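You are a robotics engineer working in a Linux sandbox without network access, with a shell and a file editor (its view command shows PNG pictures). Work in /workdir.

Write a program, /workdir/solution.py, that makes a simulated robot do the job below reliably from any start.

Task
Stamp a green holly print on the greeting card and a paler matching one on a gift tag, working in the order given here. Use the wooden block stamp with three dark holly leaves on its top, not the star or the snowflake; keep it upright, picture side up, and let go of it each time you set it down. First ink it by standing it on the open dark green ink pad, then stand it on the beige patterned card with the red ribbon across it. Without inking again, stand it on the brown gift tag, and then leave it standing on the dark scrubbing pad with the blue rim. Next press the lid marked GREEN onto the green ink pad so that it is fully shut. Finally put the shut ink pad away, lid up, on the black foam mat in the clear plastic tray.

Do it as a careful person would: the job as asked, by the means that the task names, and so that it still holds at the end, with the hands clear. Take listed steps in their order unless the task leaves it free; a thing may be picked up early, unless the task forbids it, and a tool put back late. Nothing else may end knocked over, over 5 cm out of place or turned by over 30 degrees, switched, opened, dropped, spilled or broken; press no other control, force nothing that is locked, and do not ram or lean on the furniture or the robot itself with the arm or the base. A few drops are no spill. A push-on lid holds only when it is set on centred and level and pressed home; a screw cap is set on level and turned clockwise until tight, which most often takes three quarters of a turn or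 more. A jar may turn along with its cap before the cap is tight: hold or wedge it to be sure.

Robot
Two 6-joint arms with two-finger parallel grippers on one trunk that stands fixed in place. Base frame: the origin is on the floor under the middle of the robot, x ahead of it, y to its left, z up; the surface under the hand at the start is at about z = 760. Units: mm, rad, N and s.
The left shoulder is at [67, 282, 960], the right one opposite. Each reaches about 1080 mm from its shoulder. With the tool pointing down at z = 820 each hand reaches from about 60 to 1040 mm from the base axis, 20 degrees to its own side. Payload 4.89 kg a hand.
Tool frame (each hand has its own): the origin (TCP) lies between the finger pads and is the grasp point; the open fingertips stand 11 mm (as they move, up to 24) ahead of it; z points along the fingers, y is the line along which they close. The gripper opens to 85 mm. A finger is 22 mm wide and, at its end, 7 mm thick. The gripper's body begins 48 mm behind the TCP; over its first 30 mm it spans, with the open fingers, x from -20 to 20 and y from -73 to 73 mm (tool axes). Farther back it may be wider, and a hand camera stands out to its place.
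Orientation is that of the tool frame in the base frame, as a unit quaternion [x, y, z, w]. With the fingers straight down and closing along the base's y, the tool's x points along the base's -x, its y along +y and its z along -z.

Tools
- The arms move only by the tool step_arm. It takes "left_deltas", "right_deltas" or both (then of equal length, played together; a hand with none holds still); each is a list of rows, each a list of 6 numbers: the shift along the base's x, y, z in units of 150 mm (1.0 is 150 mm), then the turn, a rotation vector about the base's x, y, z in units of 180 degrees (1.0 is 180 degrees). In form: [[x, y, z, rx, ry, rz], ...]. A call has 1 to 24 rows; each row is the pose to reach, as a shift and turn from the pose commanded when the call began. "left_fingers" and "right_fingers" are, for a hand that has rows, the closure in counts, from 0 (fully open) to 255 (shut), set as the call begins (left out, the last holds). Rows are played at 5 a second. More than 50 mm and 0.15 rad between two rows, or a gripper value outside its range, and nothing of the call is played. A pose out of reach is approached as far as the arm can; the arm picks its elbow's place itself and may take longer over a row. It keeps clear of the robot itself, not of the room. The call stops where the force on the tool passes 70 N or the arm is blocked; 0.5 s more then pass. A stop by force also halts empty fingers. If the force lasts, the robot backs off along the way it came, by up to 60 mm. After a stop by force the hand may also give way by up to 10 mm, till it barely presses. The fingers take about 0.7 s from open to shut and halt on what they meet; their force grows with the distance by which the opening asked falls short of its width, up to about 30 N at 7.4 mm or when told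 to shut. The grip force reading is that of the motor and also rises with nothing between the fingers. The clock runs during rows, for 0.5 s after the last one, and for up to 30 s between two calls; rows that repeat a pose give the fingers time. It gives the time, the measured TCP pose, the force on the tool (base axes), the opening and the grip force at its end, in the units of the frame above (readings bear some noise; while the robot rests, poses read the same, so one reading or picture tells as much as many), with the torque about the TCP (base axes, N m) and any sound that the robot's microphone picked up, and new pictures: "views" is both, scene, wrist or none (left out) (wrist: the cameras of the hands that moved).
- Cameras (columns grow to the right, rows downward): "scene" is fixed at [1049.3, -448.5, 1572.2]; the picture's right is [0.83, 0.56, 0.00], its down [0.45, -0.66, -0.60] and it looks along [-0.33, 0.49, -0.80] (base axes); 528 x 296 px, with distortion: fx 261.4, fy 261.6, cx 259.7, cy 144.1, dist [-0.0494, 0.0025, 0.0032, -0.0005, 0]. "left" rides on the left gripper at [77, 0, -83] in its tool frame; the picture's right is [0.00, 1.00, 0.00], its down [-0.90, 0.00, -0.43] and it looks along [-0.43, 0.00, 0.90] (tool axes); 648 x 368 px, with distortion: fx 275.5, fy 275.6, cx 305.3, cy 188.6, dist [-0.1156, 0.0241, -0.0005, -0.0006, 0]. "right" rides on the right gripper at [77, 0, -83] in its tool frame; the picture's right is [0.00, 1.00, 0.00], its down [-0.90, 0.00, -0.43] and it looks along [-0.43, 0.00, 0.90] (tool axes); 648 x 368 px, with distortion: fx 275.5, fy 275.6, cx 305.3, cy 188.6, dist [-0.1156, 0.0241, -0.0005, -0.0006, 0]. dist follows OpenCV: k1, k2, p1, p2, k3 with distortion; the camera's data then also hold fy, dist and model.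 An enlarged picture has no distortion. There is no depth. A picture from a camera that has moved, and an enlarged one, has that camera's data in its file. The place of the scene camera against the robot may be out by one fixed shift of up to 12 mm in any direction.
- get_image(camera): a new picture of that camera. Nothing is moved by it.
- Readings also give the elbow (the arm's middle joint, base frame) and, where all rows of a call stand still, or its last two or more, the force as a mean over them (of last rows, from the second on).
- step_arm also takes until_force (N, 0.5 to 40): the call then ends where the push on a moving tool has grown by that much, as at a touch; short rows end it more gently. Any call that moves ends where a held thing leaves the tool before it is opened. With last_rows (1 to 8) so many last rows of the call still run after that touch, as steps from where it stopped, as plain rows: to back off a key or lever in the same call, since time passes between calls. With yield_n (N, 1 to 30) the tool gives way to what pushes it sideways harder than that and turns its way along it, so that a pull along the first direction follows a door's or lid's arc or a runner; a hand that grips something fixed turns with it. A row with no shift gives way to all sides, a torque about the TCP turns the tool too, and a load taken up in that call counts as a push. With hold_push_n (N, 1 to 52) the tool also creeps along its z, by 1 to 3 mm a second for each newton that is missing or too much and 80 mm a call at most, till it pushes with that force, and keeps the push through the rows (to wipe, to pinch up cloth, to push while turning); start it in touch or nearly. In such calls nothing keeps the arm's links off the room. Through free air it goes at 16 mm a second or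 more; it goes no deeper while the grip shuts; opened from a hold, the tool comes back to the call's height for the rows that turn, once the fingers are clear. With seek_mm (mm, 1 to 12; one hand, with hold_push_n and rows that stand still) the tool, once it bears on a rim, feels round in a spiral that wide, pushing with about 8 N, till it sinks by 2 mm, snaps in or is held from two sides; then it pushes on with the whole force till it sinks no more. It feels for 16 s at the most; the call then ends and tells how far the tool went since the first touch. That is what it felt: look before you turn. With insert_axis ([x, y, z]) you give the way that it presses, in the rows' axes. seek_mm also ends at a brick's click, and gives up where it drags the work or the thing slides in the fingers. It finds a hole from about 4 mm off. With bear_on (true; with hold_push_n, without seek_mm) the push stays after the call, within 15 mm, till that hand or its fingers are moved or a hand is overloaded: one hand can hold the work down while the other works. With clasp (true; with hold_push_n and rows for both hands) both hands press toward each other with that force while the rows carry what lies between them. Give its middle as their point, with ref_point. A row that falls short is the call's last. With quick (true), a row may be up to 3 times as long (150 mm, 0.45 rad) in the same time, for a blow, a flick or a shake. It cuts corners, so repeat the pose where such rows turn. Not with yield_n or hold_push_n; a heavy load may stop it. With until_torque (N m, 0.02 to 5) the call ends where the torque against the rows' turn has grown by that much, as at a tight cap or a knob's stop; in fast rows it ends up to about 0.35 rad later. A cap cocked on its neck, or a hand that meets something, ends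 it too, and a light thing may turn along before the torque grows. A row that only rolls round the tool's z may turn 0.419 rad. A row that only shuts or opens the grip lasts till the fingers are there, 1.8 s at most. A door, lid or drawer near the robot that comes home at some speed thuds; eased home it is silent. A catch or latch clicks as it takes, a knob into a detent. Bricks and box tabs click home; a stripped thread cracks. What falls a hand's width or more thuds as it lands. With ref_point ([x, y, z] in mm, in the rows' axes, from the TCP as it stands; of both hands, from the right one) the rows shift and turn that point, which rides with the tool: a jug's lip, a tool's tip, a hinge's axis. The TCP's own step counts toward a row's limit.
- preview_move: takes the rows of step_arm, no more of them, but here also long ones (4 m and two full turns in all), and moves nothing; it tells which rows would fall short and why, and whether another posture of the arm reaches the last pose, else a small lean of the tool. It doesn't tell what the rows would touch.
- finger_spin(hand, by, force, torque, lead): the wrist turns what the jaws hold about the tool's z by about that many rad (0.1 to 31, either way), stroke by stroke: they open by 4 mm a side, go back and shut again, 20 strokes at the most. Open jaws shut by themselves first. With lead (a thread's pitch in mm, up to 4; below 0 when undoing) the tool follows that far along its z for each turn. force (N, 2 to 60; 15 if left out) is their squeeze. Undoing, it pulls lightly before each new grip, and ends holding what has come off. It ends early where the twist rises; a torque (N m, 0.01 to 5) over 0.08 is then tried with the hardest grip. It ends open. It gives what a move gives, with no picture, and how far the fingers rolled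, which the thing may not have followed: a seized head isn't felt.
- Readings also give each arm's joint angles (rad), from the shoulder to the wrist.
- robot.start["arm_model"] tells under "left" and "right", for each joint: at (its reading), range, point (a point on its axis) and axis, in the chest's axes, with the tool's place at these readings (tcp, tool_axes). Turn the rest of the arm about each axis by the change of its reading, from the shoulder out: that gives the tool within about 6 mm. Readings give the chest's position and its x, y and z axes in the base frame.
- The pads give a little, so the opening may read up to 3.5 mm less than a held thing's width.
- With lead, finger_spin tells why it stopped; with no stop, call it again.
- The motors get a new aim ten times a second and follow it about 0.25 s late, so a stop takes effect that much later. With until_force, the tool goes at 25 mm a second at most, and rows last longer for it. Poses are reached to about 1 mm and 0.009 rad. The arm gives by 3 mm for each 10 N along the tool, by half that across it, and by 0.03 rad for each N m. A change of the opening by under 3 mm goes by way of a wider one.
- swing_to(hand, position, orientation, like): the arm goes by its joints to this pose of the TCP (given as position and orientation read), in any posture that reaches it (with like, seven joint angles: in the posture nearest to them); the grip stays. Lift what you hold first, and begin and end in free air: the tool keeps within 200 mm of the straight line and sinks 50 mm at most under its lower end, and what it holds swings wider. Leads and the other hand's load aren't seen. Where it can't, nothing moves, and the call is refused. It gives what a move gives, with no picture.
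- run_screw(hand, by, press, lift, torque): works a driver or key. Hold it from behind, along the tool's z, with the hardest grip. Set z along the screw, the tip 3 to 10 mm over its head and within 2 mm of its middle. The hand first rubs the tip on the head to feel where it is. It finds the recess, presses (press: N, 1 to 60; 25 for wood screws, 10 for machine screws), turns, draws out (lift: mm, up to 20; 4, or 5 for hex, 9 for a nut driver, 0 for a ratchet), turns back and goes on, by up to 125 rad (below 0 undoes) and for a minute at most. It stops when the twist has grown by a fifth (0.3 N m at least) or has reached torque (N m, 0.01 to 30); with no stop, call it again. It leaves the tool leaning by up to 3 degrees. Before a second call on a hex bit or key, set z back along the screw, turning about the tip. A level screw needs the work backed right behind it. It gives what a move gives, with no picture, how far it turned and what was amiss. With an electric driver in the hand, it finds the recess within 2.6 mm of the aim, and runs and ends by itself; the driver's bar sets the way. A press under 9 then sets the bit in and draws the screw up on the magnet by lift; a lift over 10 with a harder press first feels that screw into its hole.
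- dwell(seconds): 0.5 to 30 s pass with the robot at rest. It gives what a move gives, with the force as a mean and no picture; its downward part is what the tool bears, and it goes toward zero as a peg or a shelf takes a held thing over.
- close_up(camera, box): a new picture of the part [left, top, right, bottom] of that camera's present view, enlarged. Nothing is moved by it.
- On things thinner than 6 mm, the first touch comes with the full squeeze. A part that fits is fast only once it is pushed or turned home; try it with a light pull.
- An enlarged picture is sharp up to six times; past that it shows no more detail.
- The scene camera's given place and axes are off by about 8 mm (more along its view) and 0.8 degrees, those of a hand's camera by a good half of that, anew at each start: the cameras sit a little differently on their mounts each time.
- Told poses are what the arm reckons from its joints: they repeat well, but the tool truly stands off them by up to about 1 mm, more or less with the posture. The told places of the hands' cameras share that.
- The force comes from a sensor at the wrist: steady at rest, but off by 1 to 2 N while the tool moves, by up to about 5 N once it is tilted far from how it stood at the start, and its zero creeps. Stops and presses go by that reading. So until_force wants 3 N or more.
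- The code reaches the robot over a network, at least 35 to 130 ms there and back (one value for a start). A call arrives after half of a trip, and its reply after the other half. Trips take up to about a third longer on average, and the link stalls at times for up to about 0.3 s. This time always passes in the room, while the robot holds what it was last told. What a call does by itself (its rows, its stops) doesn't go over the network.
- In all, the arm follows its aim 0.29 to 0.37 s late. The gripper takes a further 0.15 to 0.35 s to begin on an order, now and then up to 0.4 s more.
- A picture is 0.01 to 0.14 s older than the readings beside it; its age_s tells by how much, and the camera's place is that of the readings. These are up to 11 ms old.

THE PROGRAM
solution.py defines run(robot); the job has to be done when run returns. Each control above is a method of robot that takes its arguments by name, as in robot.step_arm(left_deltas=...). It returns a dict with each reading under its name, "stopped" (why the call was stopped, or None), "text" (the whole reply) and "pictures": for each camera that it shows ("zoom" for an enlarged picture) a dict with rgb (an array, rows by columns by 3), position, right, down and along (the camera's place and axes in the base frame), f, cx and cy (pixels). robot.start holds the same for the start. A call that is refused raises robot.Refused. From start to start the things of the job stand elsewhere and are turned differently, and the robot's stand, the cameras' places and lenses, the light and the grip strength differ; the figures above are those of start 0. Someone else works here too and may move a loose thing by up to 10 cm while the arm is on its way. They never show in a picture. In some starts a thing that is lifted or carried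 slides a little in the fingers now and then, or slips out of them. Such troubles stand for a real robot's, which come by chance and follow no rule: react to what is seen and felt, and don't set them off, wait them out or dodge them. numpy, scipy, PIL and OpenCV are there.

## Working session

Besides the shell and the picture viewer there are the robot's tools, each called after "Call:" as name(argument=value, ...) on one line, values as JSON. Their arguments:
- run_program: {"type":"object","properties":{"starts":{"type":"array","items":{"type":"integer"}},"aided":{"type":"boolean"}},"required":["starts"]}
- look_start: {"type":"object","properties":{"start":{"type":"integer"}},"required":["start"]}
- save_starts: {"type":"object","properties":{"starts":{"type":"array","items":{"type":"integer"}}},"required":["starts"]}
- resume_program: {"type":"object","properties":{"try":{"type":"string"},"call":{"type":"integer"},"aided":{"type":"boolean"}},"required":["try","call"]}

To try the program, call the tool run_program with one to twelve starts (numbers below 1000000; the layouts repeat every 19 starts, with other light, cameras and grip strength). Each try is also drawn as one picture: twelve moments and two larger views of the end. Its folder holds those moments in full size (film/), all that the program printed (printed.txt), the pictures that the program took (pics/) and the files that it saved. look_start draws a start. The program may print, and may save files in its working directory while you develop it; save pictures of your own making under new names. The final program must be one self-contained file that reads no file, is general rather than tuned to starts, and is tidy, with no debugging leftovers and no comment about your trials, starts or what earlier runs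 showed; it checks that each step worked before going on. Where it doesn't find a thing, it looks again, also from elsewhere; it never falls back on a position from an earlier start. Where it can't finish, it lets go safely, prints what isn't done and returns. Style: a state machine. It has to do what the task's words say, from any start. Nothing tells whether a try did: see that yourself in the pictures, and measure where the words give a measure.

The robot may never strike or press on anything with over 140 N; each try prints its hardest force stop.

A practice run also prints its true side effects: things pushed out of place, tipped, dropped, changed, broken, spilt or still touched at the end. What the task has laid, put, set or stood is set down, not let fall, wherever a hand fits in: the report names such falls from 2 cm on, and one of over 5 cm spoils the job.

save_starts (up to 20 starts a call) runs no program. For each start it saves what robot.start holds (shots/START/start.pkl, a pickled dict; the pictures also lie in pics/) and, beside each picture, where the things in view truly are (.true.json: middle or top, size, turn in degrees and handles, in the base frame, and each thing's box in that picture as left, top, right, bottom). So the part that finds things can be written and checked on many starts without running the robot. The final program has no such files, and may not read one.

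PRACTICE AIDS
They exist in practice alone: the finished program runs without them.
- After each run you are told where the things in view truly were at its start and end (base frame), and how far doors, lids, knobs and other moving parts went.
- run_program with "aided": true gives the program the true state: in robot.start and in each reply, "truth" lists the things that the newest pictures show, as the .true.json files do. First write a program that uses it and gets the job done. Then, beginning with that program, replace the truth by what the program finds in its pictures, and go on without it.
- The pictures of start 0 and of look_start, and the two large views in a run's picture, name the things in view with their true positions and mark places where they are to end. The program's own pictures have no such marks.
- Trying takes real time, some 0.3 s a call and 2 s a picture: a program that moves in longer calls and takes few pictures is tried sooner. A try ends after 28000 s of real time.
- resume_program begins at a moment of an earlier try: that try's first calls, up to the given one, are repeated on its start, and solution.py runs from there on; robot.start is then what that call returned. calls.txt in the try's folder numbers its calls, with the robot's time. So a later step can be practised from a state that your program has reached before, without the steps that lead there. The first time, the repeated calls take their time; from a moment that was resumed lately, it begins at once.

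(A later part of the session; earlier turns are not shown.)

View /workdir/view/sc0.png

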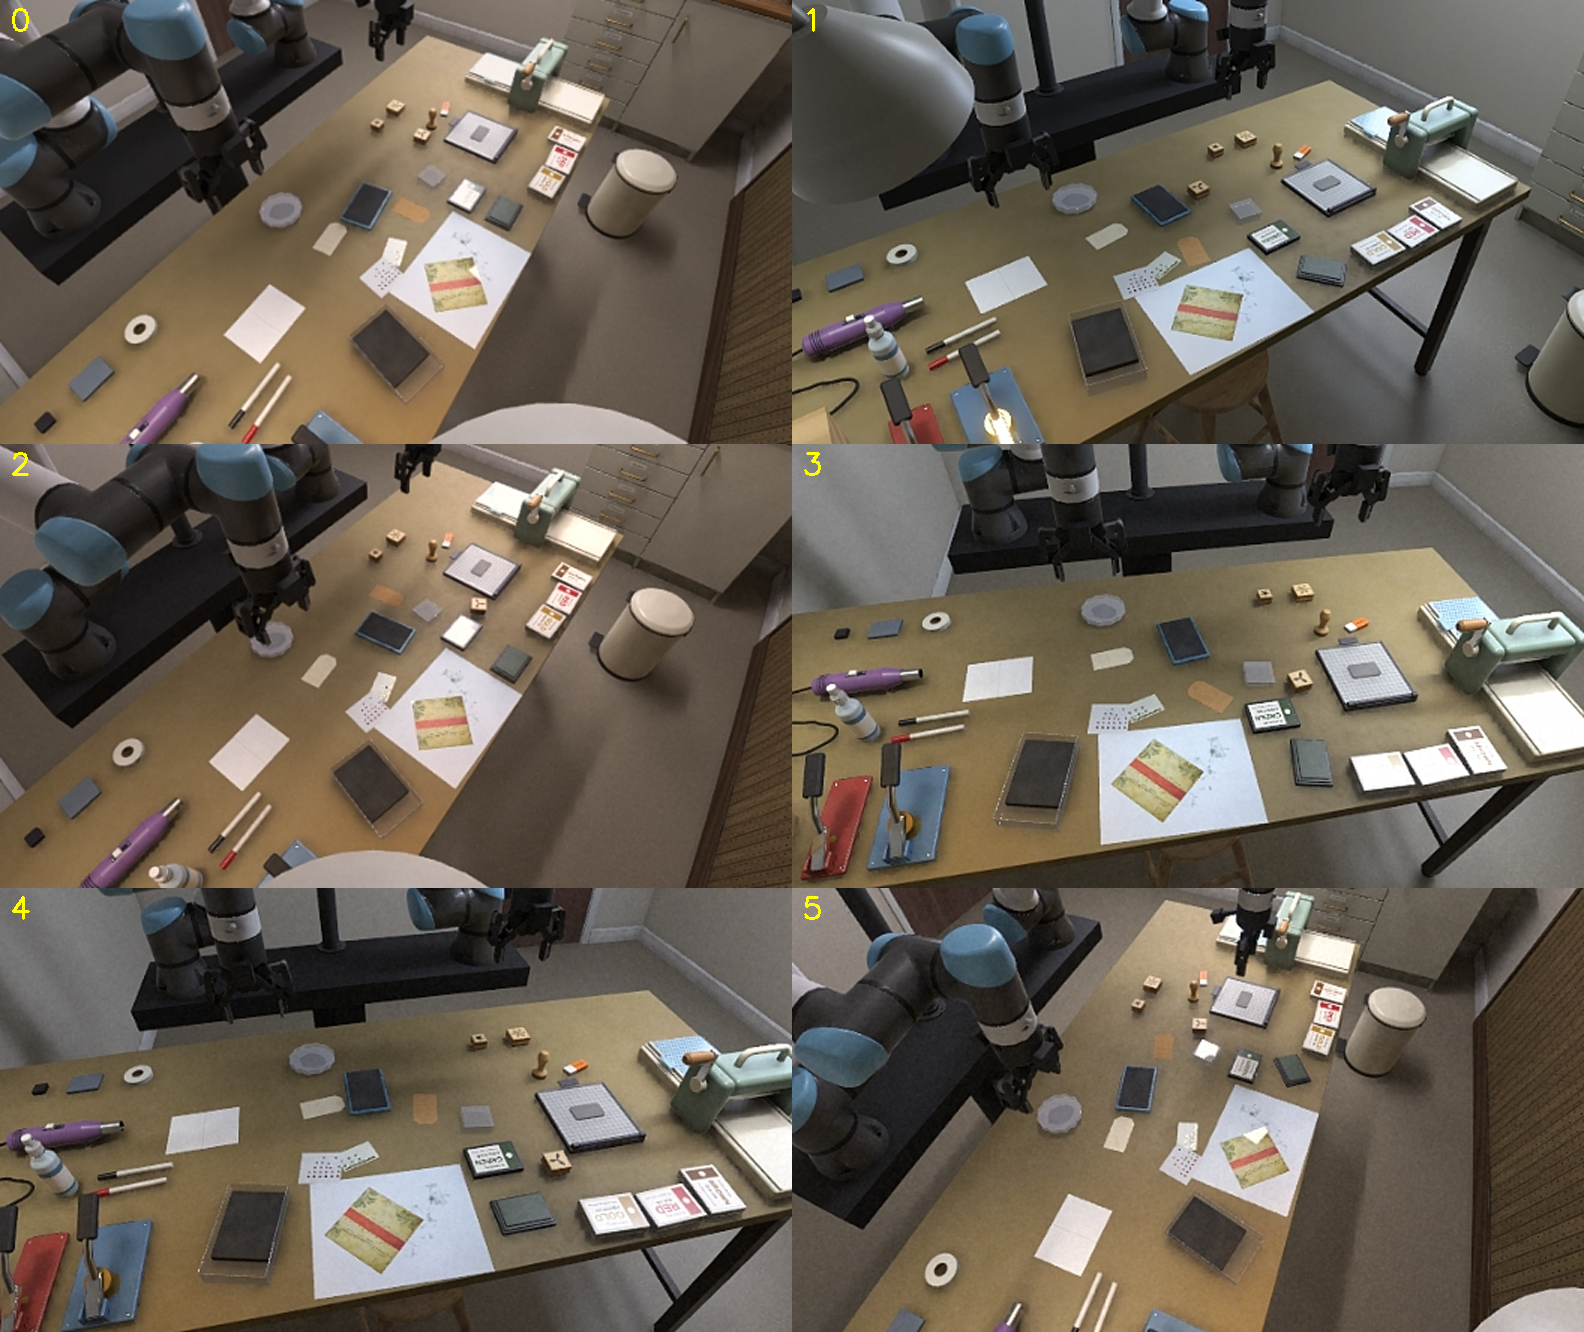

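View /workdir/view/sc1.png

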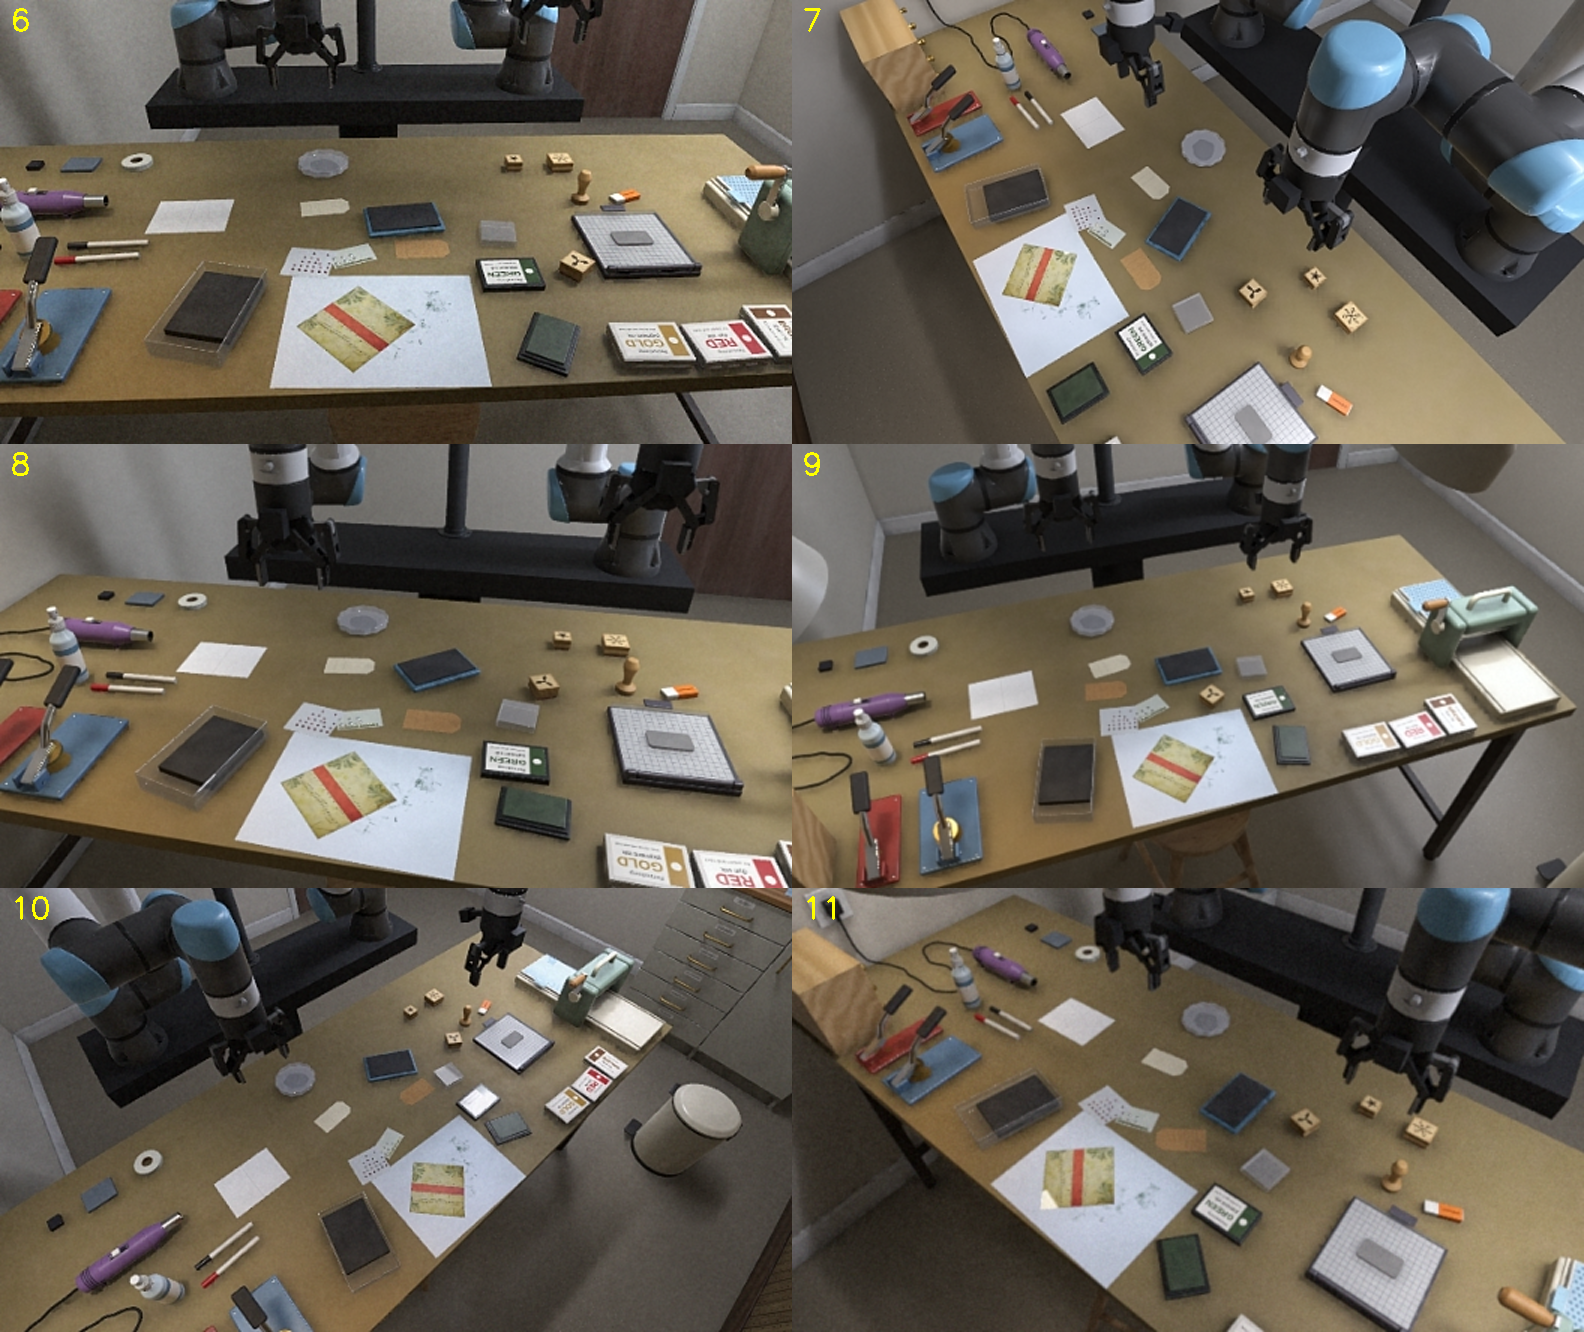

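View /workdir/view/sc2.png

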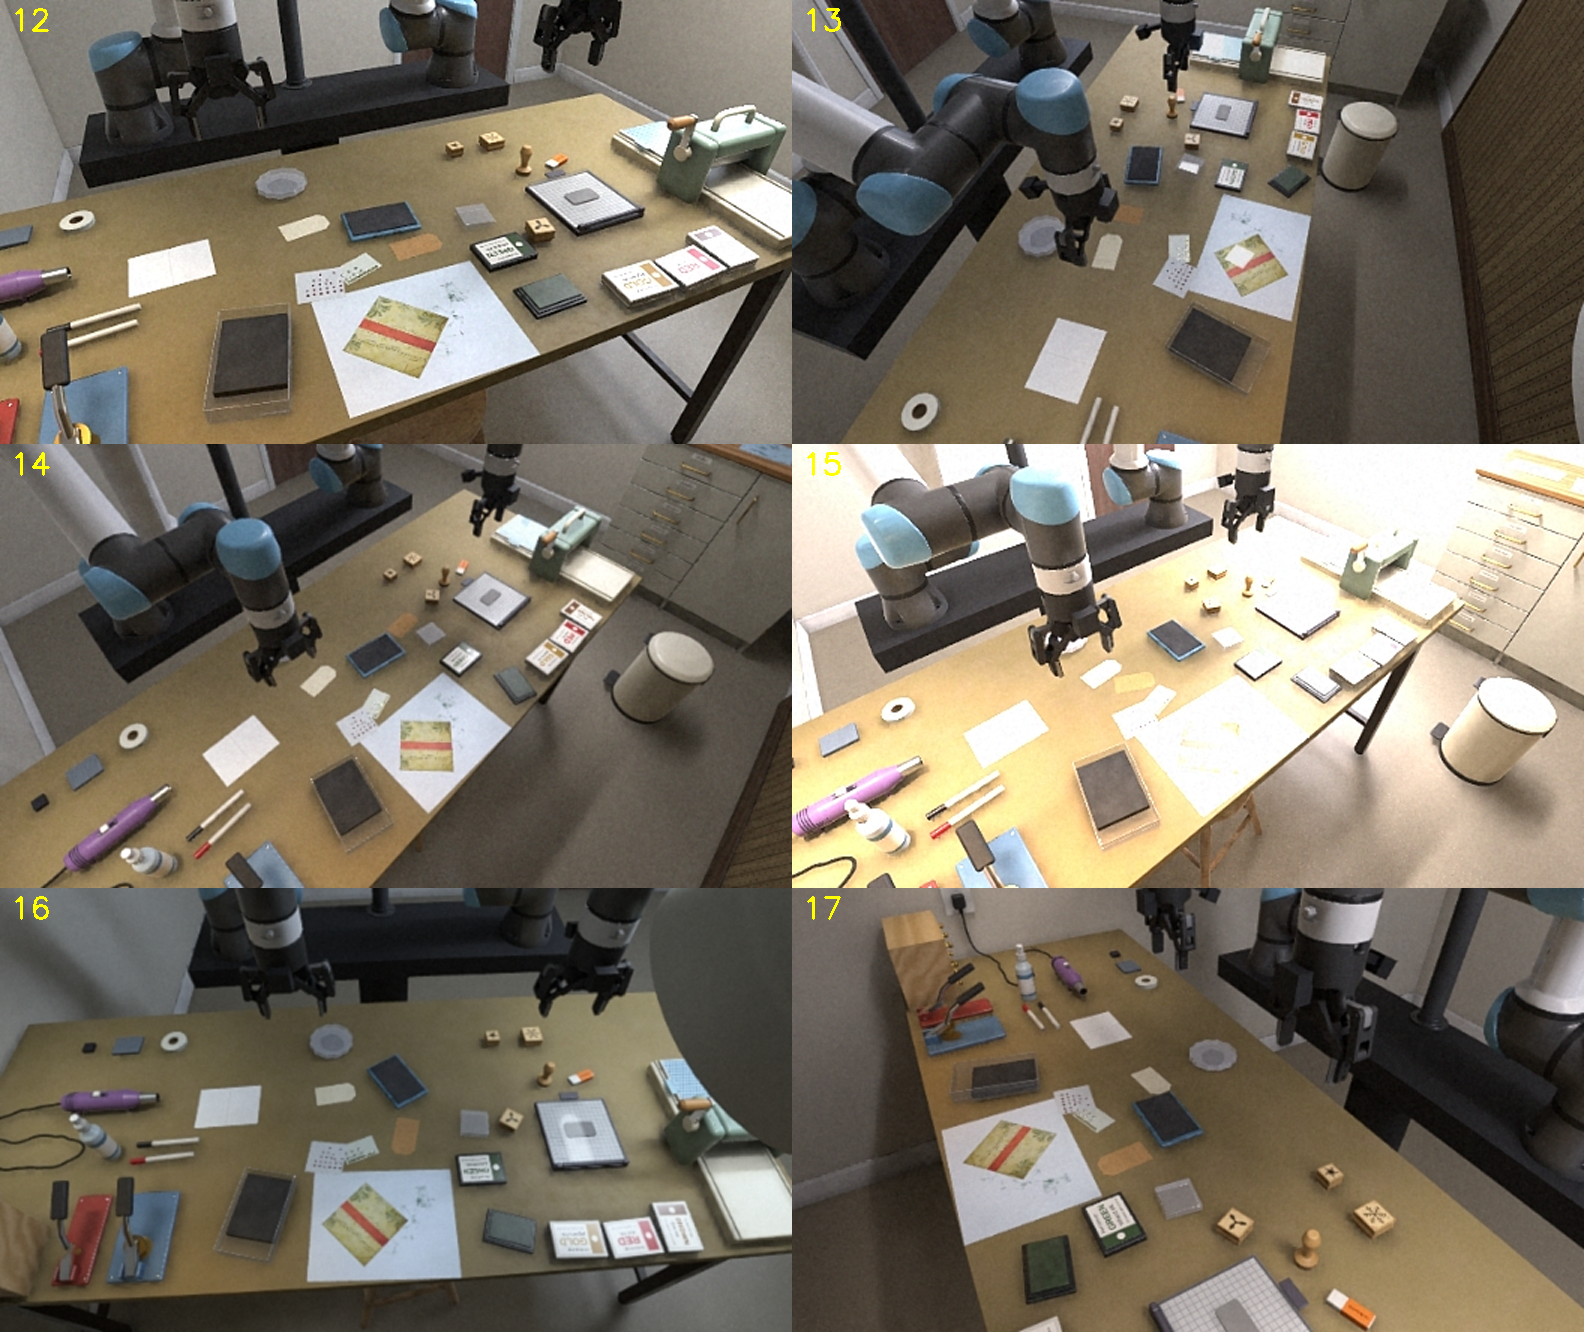

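```bash
cd /workdir; python3 -c "
import pickle,cv2,numpy as np
ims=[]
for s in range(19):
    d=pickle.load(open(f'shots/{s}/start.pkl','rb'))
    im=d['pictures']['left']['rgb'][:,:,::-1].copy()
    im=cv2.resize(im,(486,276),interpolation=cv2.INTER_AREA)
    cv2.putText(im,str(s),(10,30),0,1,(0,255,255),2)
    ims.append(im)
    p=d['pictures']['left'];print(s,p['f'],p['cx'],p['cy'],p['dist'],np.array(p['position'])-d['left_position'],p['along'])
ims+= [ims[0]*0]*5
g=ims
cv2.imwrite(f'view/wl.png',np.vstack([np.hstack(g[i*4:i*4+4]) for i in range(5)]))
"
```

```text
0 275.5 305.3 188.6 [-0.1156  0.0241 -0.0005 -0.0006  0.    ] [-76.8  -0.4  83.2] [ 4.292e-01 -1.000e-04 -9.033e-01]
1 275.5 305.3 188.6 [-0.1156  0.0241 -0.0005 -0.0006  0.    ] [-77.2   0.5  83.2] [ 0.4296 -0.001  -0.903 ]
2 275.5 305.3 188.6 [-0.1156  0.0241 -0.0005 -0.0006  0.    ] [-77.   -0.3  83.3] [ 0.4308  0.     -0.9025]
3 275.5 305.3 188.6 [-0.1156  0.0241 -0.0005 -0.0006  0.    ] [-77.   -0.1  83.1] [ 4.303e-01  7.000e-04 -9.027e-01]
4 275.5 305.3 188.6 [-0.1156  0.0241 -0.0005 -0.0006  0.    ] [-77.1   0.7  83.5] [ 4.290e-01 -6.000e-04 -9.033e-01]
5 275.5 305.3 188.6 [-0.1156  0.0241 -0.0005 -0.0006  0.    ] [-77.3   0.   83.1] [ 4.301e-01 -1.000e-04 -9.028e-01]
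6 275.5 305.3 188.6 [-0.1156  0.0241 -0.0005 -0.0006  0.    ] [-76.1   0.1  83.4] [ 4.286e-01 -2.000e-04 -9.035e-01]
7 275.5 305.3 188.6 [-0.1156  0.0241 -0.0005 -0.0006  0.    ] [-76.3   0.3  83.2] [ 0.4307 -0.0018 -0.9025]
8 275.5 305.3 188.6 [-0.1156  0.0241 -0.0005 -0.0006  0.    ] [-77.   -0.6  83.5] [ 0.4314  0.0012 -0.9022]
9 275.5 305.3 188.6 [-0.1156  0.0241 -0.0005 -0.0006  0.    ] [-76.7  -0.3  82.9] [ 4.307e-01 -1.000e-04 -9.025e-01]
10 275.5 305.3 188.6 [-0.1156  0.0241 -0.0005 -0.0006  0.    ] [-77.3  -0.1  83.3] [ 4.309e-01  2.000e-04 -9.024e-01]
11 275.5 305.3 188.6 [-0.1156  0.0241 -0.0005 -0.0006  0.    ] [-77.1  -0.5  83.4] [ 0.4298 -0.0012 -0.9029]
12 275.5 305.3 188.6 [-0.1156  0.0241 -0.0005 -0.0006  0.    ] [-76.4   0.   83.3] [ 4.295e-01 -4.000e-04 -9.031e-01]
13 275.5 305.3 188.6 [-0.1156  0.0241 -0.0005 -0.0006  0.    ] [-77.   -0.4  83.4] [ 0.4297  0.0025 -0.903 ]
14 275.5 305.3 188.6 [-0.1156  0.0241 -0.0005 -0.0006  0.    ] [-77.3  -0.3  83.4] [ 4.302e-01 -1.000e-04 -9.027e-01]
15 275.5 305.3 188.6 [-0.1156  0.0241 -0.0005 -0.0006  0.    ] [-76.6   0.4  83.5] [ 4.291e-01  9.000e-04 -9.032e-01]
16 275.5 305.3 188.6 [-0.1156  0.0241 -0.0005 -0.0006  0.    ] [-77.1  -0.1  83.4] [ 4.297e-01 -5.000e-04 -9.030e-01]
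17 275.5 305.3 188.6 [-0.1156  0.0241 -0.0005 -0.0006  0.    ] [-77.2   0.2  83. ] [ 4.320e-01 -1.000e-04 -9.019e-01]
18 275.5 305.3 188.6 [-0.1156  0.0241 -0.0005 -0.0006  0.    ] [-77.1  -0.4  83.6] [ 4.306e-01 -8.000e-04 -9.025e-01]
```

View /workdir/view/wl.png

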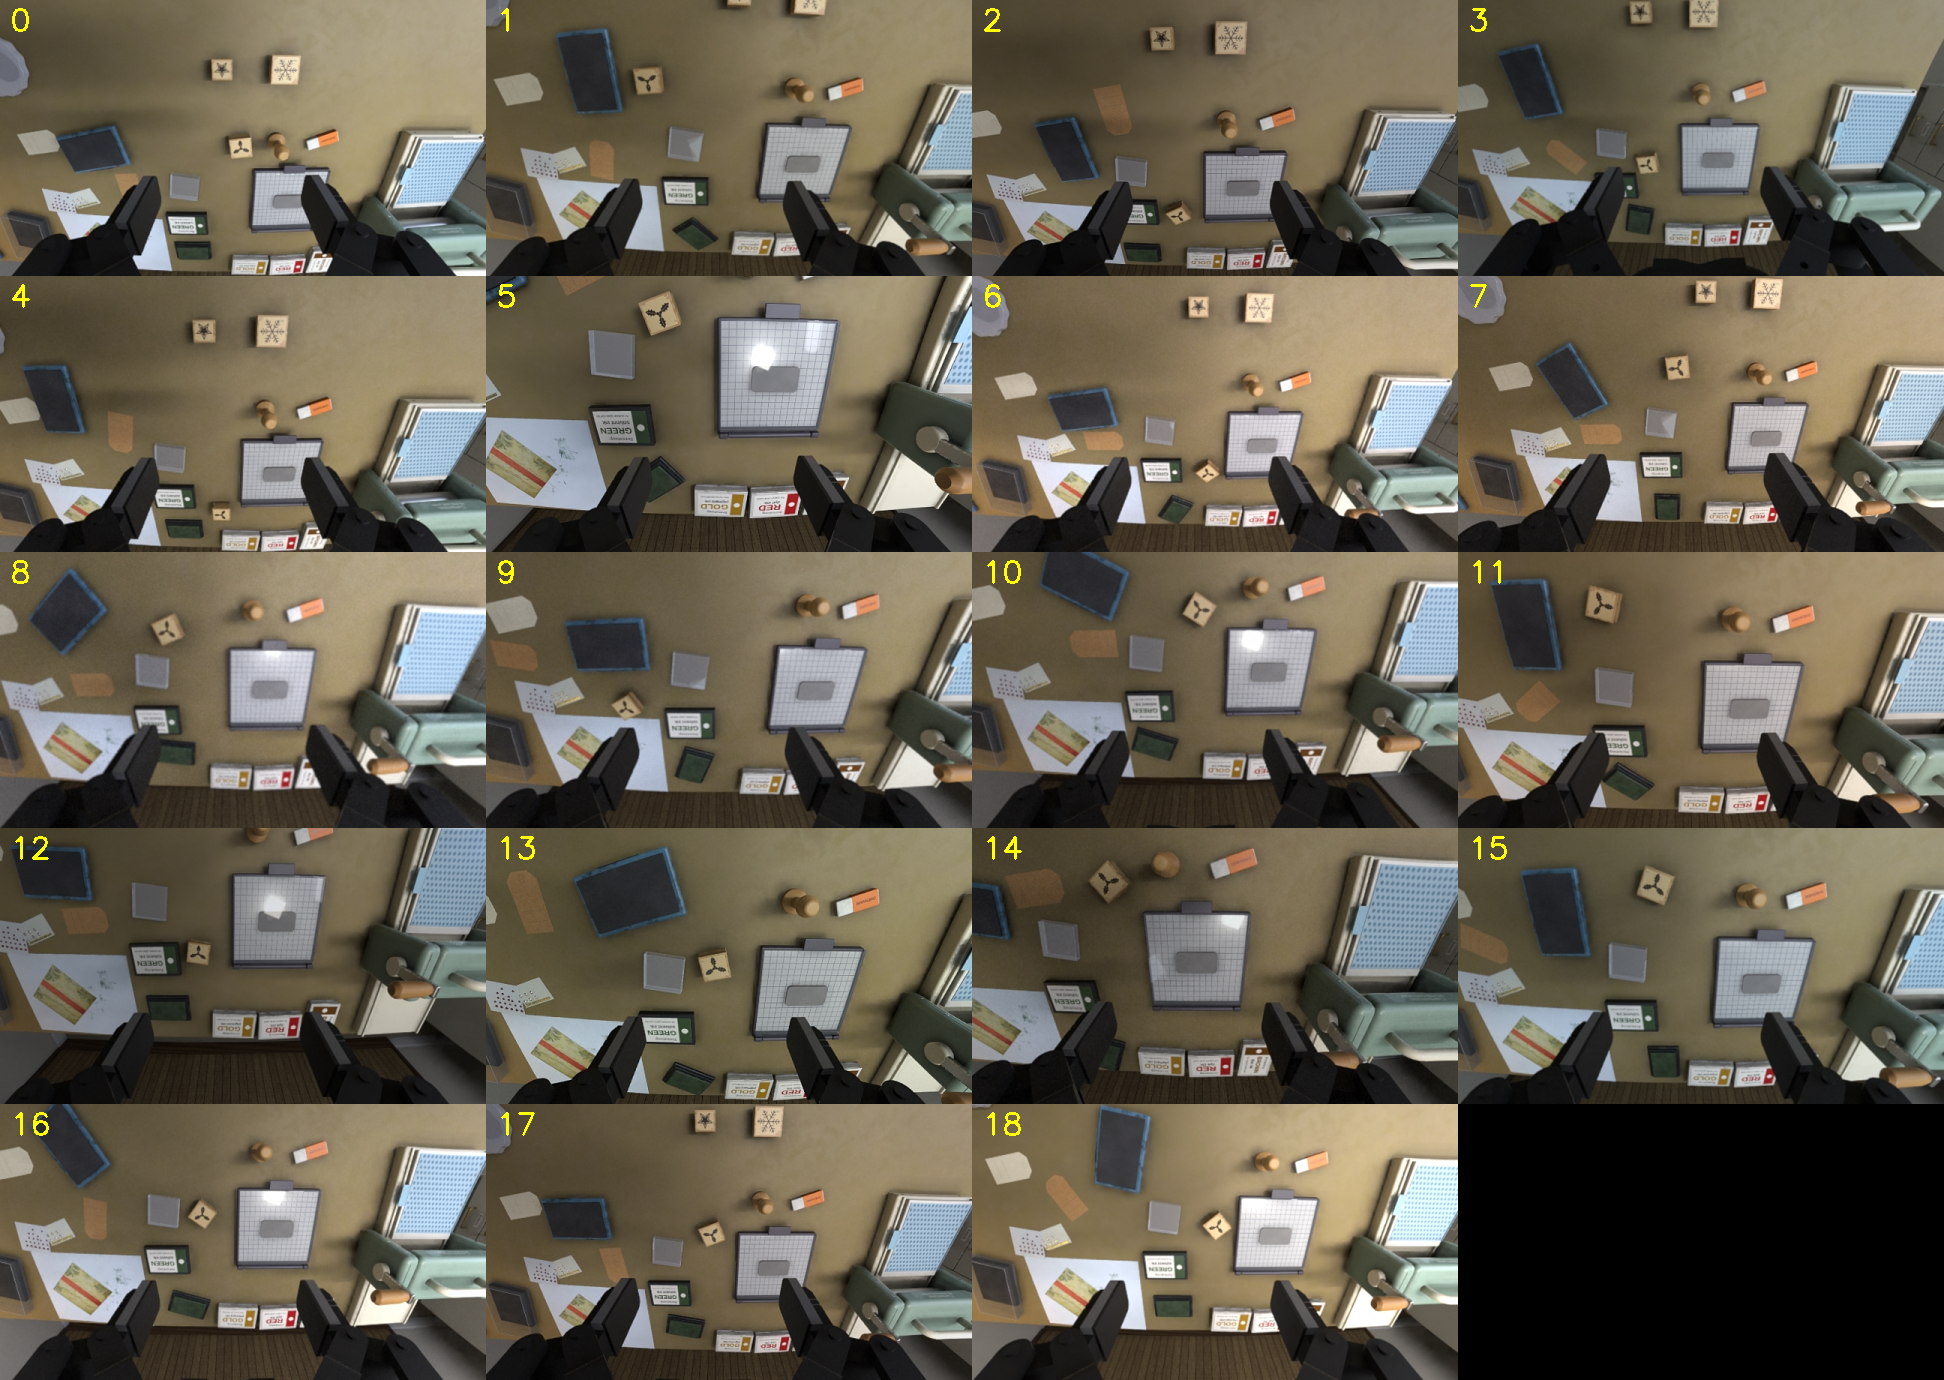

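```bash
cd /workdir; mkdir -p dev; cat > dev/base.py <<'EOF'
import pickle, numpy as np, cv2
from scipy.spatial.transform import Rotation as Rot
DOWN = np.diag([-1.0, 1.0, -1.0])
def tool(yaw, lean=0.0):
    return Rot.from_euler('z', yaw, degrees=True).as_matrix() @ Rot.from_euler('y', -lean, degrees=True).as_matrix() @ DOWN
class H:
    def __init__(s, robot):
        s.r = robot; s.last = robot.start; s.n = 0; s.truth = {}
        s.note(robot.start)
    def note(s, rep):
        if 'left_position' in rep or 'right_position' in rep: s.last = {**s.last, **rep}
        tr = rep.get('truth')
        if tr:
            if isinstance(tr, dict):
                tr = tr.get('things', None) or [t for v in tr.values() for t in (v['things'] if isinstance(v, dict) else v)]
            for t in tr: s.truth[t['name']] = t
        return rep
    def pose(s, h):
        return np.array(s.last[h + '_position'], float), Rot.from_quat(s.last[h + '_orientation']).as_matrix()
    def move(s, h, p, R=None, step=45, hold=0, **kw):
        p0, R0 = s.pose(h)
        R = R0 if R is None else R
        d = np.array(p, float) - p0; w = Rot.from_matrix(R @ R0.T).as_rotvec()
        n = int(max(1, np.ceil(np.linalg.norm(d) / step), np.ceil(np.linalg.norm(w) / 0.14)))
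        rows = [list(np.r_[d * k / n / 150, w * k / n / np.pi]) for k in range(1, n + 1)]
        rows += [rows[-1]] * hold
        if len(rows) > 24:
            s.note(s.r.step_arm(**{h + '_deltas': rows[:24]}, **kw))
            return s.move(h, p, R, step, hold, **kw)
        return s.note(s.r.step_arm(**{h + '_deltas': rows}, **kw))
    def grip(s, h, c, n=1):
        return s.note(s.r.step_arm(**{h + '_deltas': [[0] * 6] * n, h + '_fingers': c}))
    def save(s, name, rep):
        pickle.dump({**s.last, **rep}, open(f'{name}.pkl', 'wb'))
def project(pic, P):
    v = np.array(P, float) - pic['position']
    x, y, z = v @ pic['right'], v @ pic['down'], v @ pic['along']
    x, y = x / z, y / z
    r2 = x * x + y * y
    k = pic.get('dist', [0] * 5)
    g = 1 + k[0] * r2 + k[1] * r2 * r2
    return np.array([pic['f'] * x * g + pic['cx'], pic['f'] * y * g + pic['cy']])
EOF
cat dev/base.py > solution.py; cat >> solution.py <<'EOF'
def run(robot):
    h = H(robot)
    print(type(robot.start['truth']), str(robot.start['truth'])[:300])
    pad = np.array(h.truth['green ink pad']['centre'])
    r = h.move('left', [800, 190, 930], tool(0, 0), views='wrist'); print(r['text'])
    def zoom(name, P, half, cam='left'):
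        im = h.note(robot.get_image(camera=cam)); pic = im['pictures'][cam]
        u, v = project(pic, P)
        z = robot.close_up(camera=cam, box=[int(u - half * 1.3), int(v - half), int(u + half * 1.3), int(v + half)])
        print(name, z['text'], {k: (v if k != 'rgb' else v.shape) for k, v in z['pictures']['zoom'].items()}, list(z))
        h.save(name, z); h.save(name + '_full', im)
    zoom('pad', pad, 45)
    lid = np.array([850, 210, 766.])
    zoom('lid', lid, 60)
    r = h.move('left', [900, 214, 860], tool(0, 20)); print(r['text'])
    zoom('pad2', pad, 90)
    zoom('lid2', lid, 90)
    r = h.move('left', [860, 214, 830], tool(0, 45)); print(r['text'])
    zoom('pad3', pad, 90)
    zoom('lid3', lid, 90)
    h.move('left', [700, 260, 900], tool(0, 0))
    st = np.array(h.truth['holly stamp']['centre'])
    h.move('left', st + [-40, 0, 110], tool(0, 20))
    zoom('stamp', st, 60)
    h.move('left', [600, 300, 1000], tool(0, 0))
    r = h.move('right', [860, -235, 920], tool(0, 0)); print(r['text'])
    zoom('mat', h.truth['black foam stamping mat']['centre'], 90, 'right')
    r = h.move('right', [830, -60, 920], tool(20, 0)); print(r['text'])
    zoom('card', h.truth['acetate card front']['centre'], 90, 'right')
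    r = h.move('right', [690, 0, 920], tool(20, 0)); print(r['text'])
    zoom('tag', h.truth['kraft gift tag']['centre'], 70, 'right')
    zoom('scrub', h.truth['stamp scrubbing pad']['centre'], 90, 'right')
    h.move('right', [600, -300, 1000], tool(0, 0))
    print(robot.preview_move(left_deltas=[[2.6, 0, -1, 0, 0, 0]]))
    r = h.move('left', [1010, 300, 900], tool(0, 0)); print(r['text'])
    r = h.grip('left', 0); print(r['text'])
    r = h.note(robot.step_arm(left_deltas=[[-0.3, 0, 0, 0, 0, 0]])); print(r['text'])
    for c in (60, 120, 180, 255):
        r = h.grip('left', c); print(c, r['time'], r['left_width'], r['left_grip_force'])
    for t in h.truth.values(): print(t)
EOF
```

```text
(no output)
```

Call:
run_program(starts=[0], aided=true)

```text
start 0: the program crashed; ended at 4 s after 10 calls; force stops 0; side effects: none; picture: runs/002_start0/film.png
truly, at the start (base frame, mm): holly stamp middle [638.0, 332.0, 772.0], turned -83.0 degrees; green ink pad middle [955.0, 214.0, 768.0], turned -90.0 degrees; acetate card front middle [945.0, -32.0, 761.0], turned -137.0 degrees; kraft gift tag middle [755.0, 89.0, 760.0], turned -88.0 degrees; stamp scrubbing pad middle [651.0, 35.0, 767.0], turned 100.0 degrees; black foam stamping mat middle [905.0, -235.0, 770.0], turned -103.0 degrees; star stamp middle [500.0, 300.0, 772.0], turned -90.0 degrees; felt ink blender middle [632.0, 400.0, 793.0], turned -90.0 degrees; snowflake stamp middle [500.0, 400.0, 772.0], turned -90.0 degrees; white card blank middle [653.0, -335.0, 760.0], turned 1.0 degrees; eraser middle [630.0, 490.0, 766.0], turned -70.0 degrees; cream gift tag middle [635.0, -90.0, 760.0], turned 7.0 degrees; scalloped stamp block middle [480.0, -100.0, 772.0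], turned -90.0 degrees; square stamp block middle [740.0, 215.0, 766.0], turned -99.0 degrees; stamping platform lid middle [780.0, 440.0, 780.0], turned to -0.2 degrees (shut 0.0, open 115.0); greeting cling stamp middle [775.0, 440.0, 775.0], turned -90.0 degrees
truly, at the end (base frame, mm): holly stamp middle [638.0, 332.0, 772.0], turned -83.0 degrees; green ink pad middle [955.0, 214.0, 768.0], turned -90.0 degrees; acetate card front middle [945.0, -32.0, 761.0], turned -137.0 degrees; kraft gift tag middle [755.0, 89.0, 760.0], turned -88.0 degrees; stamp scrubbing pad middle [651.0, 35.0, 767.0], turned 100.0 degrees; black foam stamping mat middle [905.0, -235.0, 770.0], turned -103.0 degrees; green ink pad lid middle [850.0, 210.0, 766.0], turned -90.0 degrees; square stamp block middle [740.0, 215.0, 766.0], turned -99.0 degrees; gold ink pad lid middle [1010.0, 365.0, 773.0], turned -93.0 degrees; gold ink pad middle [1010.0, 365.0, 768.0], turned -93.0 degrees; scrap card sheet middle [946.0, 4.0, 760.0], turned -92.0 degrees; stamping platform lid middle [780.0, 440.0, 780.0], turned to -0.2 degrees (shut 0.0, open 115.0); greeting cling stamp middle [775.0, 440.0, 775.0], turned -90.0 degrees; stamping platform middle [780.0, 440.0, 772.0], turned -90.0 degrees; gold border sticker middle [803.0, -34.0, 761.0], turned -72.0 degrees; red ink pad lid middle [1015.0, 470.0, 773.0], turned -88.0 degrees
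truly, parts that move: stamping platform lid turns from 0 (shut) to 115 (open) degrees: -0.2 at the start, -0.2 to -0.2 on the way, -0.2 at the end
([ 4.276e-01,  9.000e-04, -9.040e-01]), 'f': 1078.8, 'cx': 240.7, 'cy': -170.7, 'age_s': 0.05, 'rgb': (372, 648, 3)} ['stopped', 'text', '3.92 times; it has an f, cx and cy of its own', 'truth', 'pictures']
lid 3.04 times; it has an f, cx and cy of its own {'position': array([ 723.6,  189.6, 1012.7]), 'right': array([0., 1., 0.]), 'down': array([ 0.9036, -0.    ,  0.4284]), 'along': array([ 4.284e-01,  1.000e-04, -9.036e-01]), 'f': 836.5, 'cx': 261.7, 'cy': 159.5, 'age_s': 0.046, 'rgb': (372, 648, 3)} ['stopped', 'text', '3.04 times; it has an f, cx and cy of its own', 'truth', 'pictures']
time: 3.5
left_position: [900.4, 214.6, 859.8]
left_orientation: [0.0, 0.985, -0.002, 0.174]
left_wrist_force: [0.3, -0.1, -1.1]
left_torque: [0.03, -0.03, 0.01]
left_width: 85.1
left_grip_force: 0.1
left_joint angles: [0.093, 0.885, 0.0, 1.152, 2.384, 1.599, 0.086]
left_elbow: [387.0, 382.9, 1229.3]
right_position: [597.5, -235.8, 1067.9]
right_orientation: [0.0, 1.0, 0.0, 0.0]
right_wrist_force: [0.0, 0.0, 0.5]
right_torque: [0.0, -0.01, 0.0]
right_width: 85.1
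right_grip_force: 0.1
right_joint angles: [0.093, 0.157, 0.0, 1.593, 1.751, 1.571, 0.093]
right_elbow: [125.9, -407.1, 1380.1]
left joints allow a turn about the tool's z of: [3.142, -2.967]
chest position: [-0.2, -0.3, 960.0]
chest axes: [[1.0, -0.0001, 0.0001], [0.0001, 1.0, 0.0001], [-0.0001, -0.0001, 1.0]]
pad2 2.00 times; it has an f, cx and cy of its own {'position': array([799.8, 214.2, 910.7]), 'right': array([ 8.0e-04,  1.0e+00, -2.5e-03]), 'down': array([0.7004, 0.0012, 0.7139]), 'along': array([ 0.7139, -0.0023, -0.7004]), 'f': 550.3, 'cx': 322.1, 'cy': 168.0, 'age_s': 0.027, 'rgb': (372, 648, 3)} ['stopped', 'text', '2.00 times; it has an f, cx and cy of its own', 'truth', 'pictures']
Traceback (most recent call last):
  File "solution.py", line 59, in run
    zoom('lid2', lid, 90)
    ~~~~^^^^^^^^^^^^^^^^^
  File "solution.py", line 51, in zoom
    z = robot.close_up(camera=cam, box=[int(u - half * 1.3), int(v - half), int(u + half * 1.3), int(v + half)])
Refused: -34 is not a number from 0 to 368
```

```bash
cd /workdir; ls runs runs/002_start0 runs/002_start0/pics; sed -i 's|box=\[int(u - half \* 1.3), int(v - half), int(u + half \* 1.3), int(v + half)\]|box=[max(0,int(u - half * 1.3)), max(0,int(v - half)), min(648,int(u + half * 1.3)), min(368,int(v + half))]|; s|    zoom(.lid2., lid, 90)||; s|    zoom(.lid3., lid, 90)||' solution.py; cat runs/002_start0/calls.txt; head -c 1500 runs/002_start0/printed.txt
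```

```text
runs:
002_start0

runs/002_start0:
calls.txt
film
film.png
lid.pkl
lid_full.pkl
pad.pkl
pad2.pkl
pad2_full.pkl
pad_full.pkl
pics
printed.txt
solution.py

runs/002_start0/pics:
000_left.json
000_left.png
000_right.json
000_right.png
000_scene.json
000_scene.png
001_left.json
001_left.png
002_left.json
002_left.png
003_zoom.json
003_zoom.png
004_left.json
004_left.png
005_zoom.json
005_zoom.png
007_left.json
007_left.png
008_zoom.json
008_zoom.png
009_left.json
009_left.png
1 2.0 s step_arm
2 2.1 s get_image
3 2.2 s close_up
4 2.2 s get_image
5 2.3 s close_up
6 3.5 s step_arm
7 3.6 s get_image
8 3.6 s close_up
9 3.7 s get_image
<class 'list'> [{'name': 'holly stamp', 'centre': [638.0, 332.0, 772.0], 'size': [40.0, 40.0, 24.0], 'yaw': -83.0, 'tilt': 0, 'foot_top_z': [760.0, 784.0]}, {'name': 'green ink pad', 'centre': [955.0, 214.0, 768.0], 'size': [96.0, 68.0, 16.0], 'yaw': -90.0, 'tilt': 0, 'foot_top_z': [760.0, 775.0]}, {'name': 'aceta
time: 2.0
left_position: [798.9, 189.4, 930.2]
left_orientation: [0.0, 1.0, 0.001, -0.002]
left_wrist_force: [-0.7, -0.3, 0.1]
left_torque: [0.02, -0.09, -0.02]
left_width: 85.1
left_grip_force: 0.1
left_joint angles: [0.129, 0.737, 0.0, 1.1, 1.833, 1.573, 0.129]
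left_elbow: [342.1, 376.1, 1275.2]
right_position: [597.3, -235.7, 1068.1]
right_orientation: [0.0, 1.0, 0.0, 0.001]
right_wrist_force: [0.1, 0.3, -0.1]
right_torque: [-0.05, 0.03, -0.01]
right_width: 85.1
right_grip_force: 0.0
right_joint angles: [0.093, 0.157, 0.0, 1.593, 1.751, 1.571, 0.093]
right_elbow: [125.9, -407.1, 1380.1]
left joints allow a turn about the tool's z of: [3.142, -2.793]
chest position: [-0.3, -0.2, 960.0]
chest axes: [[1.0, -0.0001, 0.0003], [0.0001, 1.0, 0.0], [-0.0003, 0.0, 1.0]]
pad 3.92 times; it has an f, cx and cy of its own {'position': array([ 723.7,  189.1, 1012.7]), 'right': array([1.e-04, 1.e+00, 9.e-04]), 'down': array([ 9.040e-01, -5.000e-04,  4.276e-01]), 'along': array([ 4.276e-01,  9.000e-04, -9.040e-01]), 'f': 1078.8, 'cx': 240.7, 'cy': -170.7, 'age_s': 0.05, 'rgb': (372, 648, 3)} ['stopped', 'text', '3.92 times; it has an f, cx and cy of its own', 'truth', 'pictures
```

Call:
run_program(starts=[0], aided=true)

```text
start 0: the program ran to its end; ended at 31 s after 36 calls; force stops 0; side effects: none; picture: runs/003_start0/film.png
truly, at the start (base frame, mm): holly stamp middle [638.0, 332.0, 772.0], turned -83.0 degrees; green ink pad middle [955.0, 214.0, 768.0], turned -90.0 degrees; acetate card front middle [945.0, -32.0, 761.0], turned -137.0 degrees; kraft gift tag middle [755.0, 89.0, 760.0], turned -88.0 degrees; stamp scrubbing pad middle [651.0, 35.0, 767.0], turned 100.0 degrees; black foam stamping mat middle [905.0, -235.0, 770.0], turned -103.0 degrees; star stamp middle [500.0, 300.0, 772.0], turned -90.0 degrees; felt ink blender middle [632.0, 400.0, 793.0], turned -90.0 degrees; snowflake stamp middle [500.0, 400.0, 772.0], turned -90.0 degrees; white card blank middle [653.0, -335.0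, 760.0], turned 1.0 degrees; eraser middle [630.0, 490.0, 766.0], turned -70.0 degrees; cream gift tag middle [635.0, -90.0, 760.0], turned 7.0 degrees; scalloped stamp block middle [480.0, -100.0, 772.0], turned -90.0 degrees; square stamp block middle [740.0, 215.0, 766.0], turned -99.0 degrees; stamping platform lid middle [780.0, 440.0, 780.0], turned to -0.2 degrees (shut 0.0, open 115.0); greeting cling stamp middle [775.0, 440.0, 775.0], turned -90.0 degrees
truly, at the end (base frame, mm): holly stamp middle [638.0, 332.0, 772.0], turned -83.0 degrees; green ink pad middle [955.0, 214.0, 768.0], turned -90.0 degrees; acetate card front middle [945.0, -32.0, 761.0], turned -137.0 degrees; kraft gift tag middle [755.0, 89.0, 760.0], turned -88.0 degrees; stamp scrubbing pad middle [651.0, 35.0, 767.0], turned 100.0 degrees; black foam stamping mat middle [905.0, -235.0, 770.0], turned -103.0 degrees; gold ink pad lid middle [1010.0, 365.0, 773.0], turned -93.0 degrees; green ink pad lid middle [850.0, 210.0, 766.0], turned -90.0 degrees; gold ink pad middle [1010.0, 365.0, 768.0], turned -93.0 degrees; stamping platform lid middle [780.0, 440.0, 780.0], turned to -0.2 degrees (shut 0.0, open 115.0); greeting cling stamp middle [775.0, 440.0, 775.0], turned -90.0 degrees; stamping platform middle [780.0, 440.0, 772.0], turned -90.0 degrees; red ink pad lid middle [1015.0, 470.0, 773.0], turned -88.0 degrees; square stamp block middle [740.0, 215.0, 766.0], turned -99.0 degrees; red ink pad middle [1015.0, 470.0, 768.0], turned -88.0 degrees; white card blank middle [653.0, -335.0, 760.0], turned 1.0 degrees
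truly, parts that move: stamping platform lid turns from 0 (shut) to 115 (open) degrees: -0.2 at the start, -0.2 to -0.2 on the way, -0.2 at the end; seal press lever turns from 24 (shut) to 0 (open) degrees: 24 at the start, 24 to 24 on the way, 24 at the end
0.0, 775.0], 'size': [66.0, 36.0, 6.0], 'yaw': -90.0, 'tilt': 180, 'foot_top_z': [772.0, 778.0]}
{'name': 'green ink pad lid', 'centre': [850.0, 210.0, 766.0], 'size': [96.0, 68.0, 12.0], 'yaw': -90.0, 'tilt': 0, 'foot_top_z': [760.0, 772.0]}
{'name': 'silver gem sticker', 'centre': [793.0, -34.0, 761.0], 'size': [6.0, 6.0, 2.0], 'yaw': -10.0, 'tilt': 0, 'foot_top_z': [761.0, 762.0]}
{'name': 'gold border sticker', 'centre': [803.0, -34.0, 761.0], 'size': [62.0, 5.0, 0.0], 'yaw': -72.0, 'tilt': 0, 'foot_top_z': [761.0, 761.0]}
{'name': 'gem sticker sheet', 'centre': [785.0, -38.0, 760.0], 'size': [72.0, 46.0, 0.0], 'yaw': -72.0, 'tilt': 0, 'foot_top_z': [760.0, 761.0]}
{'name': 'scrap card sheet', 'centre': [946.0, 4.0, 760.0], 'size': [279.0, 216.0, 0.0], 'yaw': -92.0, 'tilt': 0, 'foot_top_z': [760.0, 760.0]}
{'name': 'gold ink pad lid', 'centre': [1010.0, 365.0, 773.0], 'size': [96.0, 68.0, 12.0], 'yaw': -93.0, 'tilt': 0, 'foot_top_z': [767.0, 779.0]}
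{'name': 'gold ink pad', 'centre': [1010.0, 365.0, 768.0], 'size': [96.0, 68.0, 16.0], 'yaw': -93.0, 'tilt': 0, 'foot_top_z': [760.0, 775.0]}
{'name': 'stamping platform', 'centre': [780.0, 440.0, 772.0], 'size': [160.0, 170.0, 25.0], 'yaw': -90.0, 'tilt': 0, 'foot_top_z': [760.0, 785.0]}
{'name': 'red ink pad lid', 'centre': [1015.0, 470.0, 773.0], 'size': [96.0, 68.0, 12.0], 'yaw': -88.0, 'tilt': 0, 'foot_top_z': [767.0, 779.0]}
{'name': 'clear plastic tray', 'centre': [920.0, -238.0, 775.0], 'size': [105.0, 170.0, 31.0], 'yaw': -104.0, 'tilt': 0, 'foot_top_z': [760.0, 791.0]}
{'name': 'pearl sticker sheet', 'centre': [799.0, -108.0, 760.0], 'size': [79.0, 72.0, 0.0], 'yaw': -100.0, 'tilt': 0, 'foot_top_z': [760.0, 761.0]}
{'name': 'seal press lever', 'centre': [952.0, -455.0, 830.0], 'handles': [[903.0, -455.0, 875.0]], 'moves': 'turns', 'axis': [0.0, 1.0, 0.0], 'pivot': [1020.0, -455.0, 780.0], 'now': 24.0, 'shut_open': [24.0, 0.0]}
{'name': 'red fine liner', 'centre': [780.0, -453.0, 766.0], 'size': [11.0, 11.0, 127.0], 'yaw': -175.0, 'tilt': 90, 'foot_top_z': [758.0, 774.0]}
{'name': 'red pearl sticker', 'centre': [821.0, -112.0, 762.0], 'size': [5.0, 5.0, 2.0], 'yaw': -90.0, 'tilt': 0, 'foot_top_z': [761.0, 763.0]}
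{'name': 'black fine liner', 'centre': [743.0, -449.0, 766.0], 'size': [11.0, 11.0, 127.0], 'yaw': -177.0, 'tilt': 90, 'foot_top_z': [759.0, 773.0]}
{'name': 'red ink pad', 'centre': [1015.0, 470.0, 768.0], 'size': [96.0, 68.0, 16.0], 'yaw': -88.0, 'tilt': 0, 'foot_top_z': [760.0, 775.0]}
```

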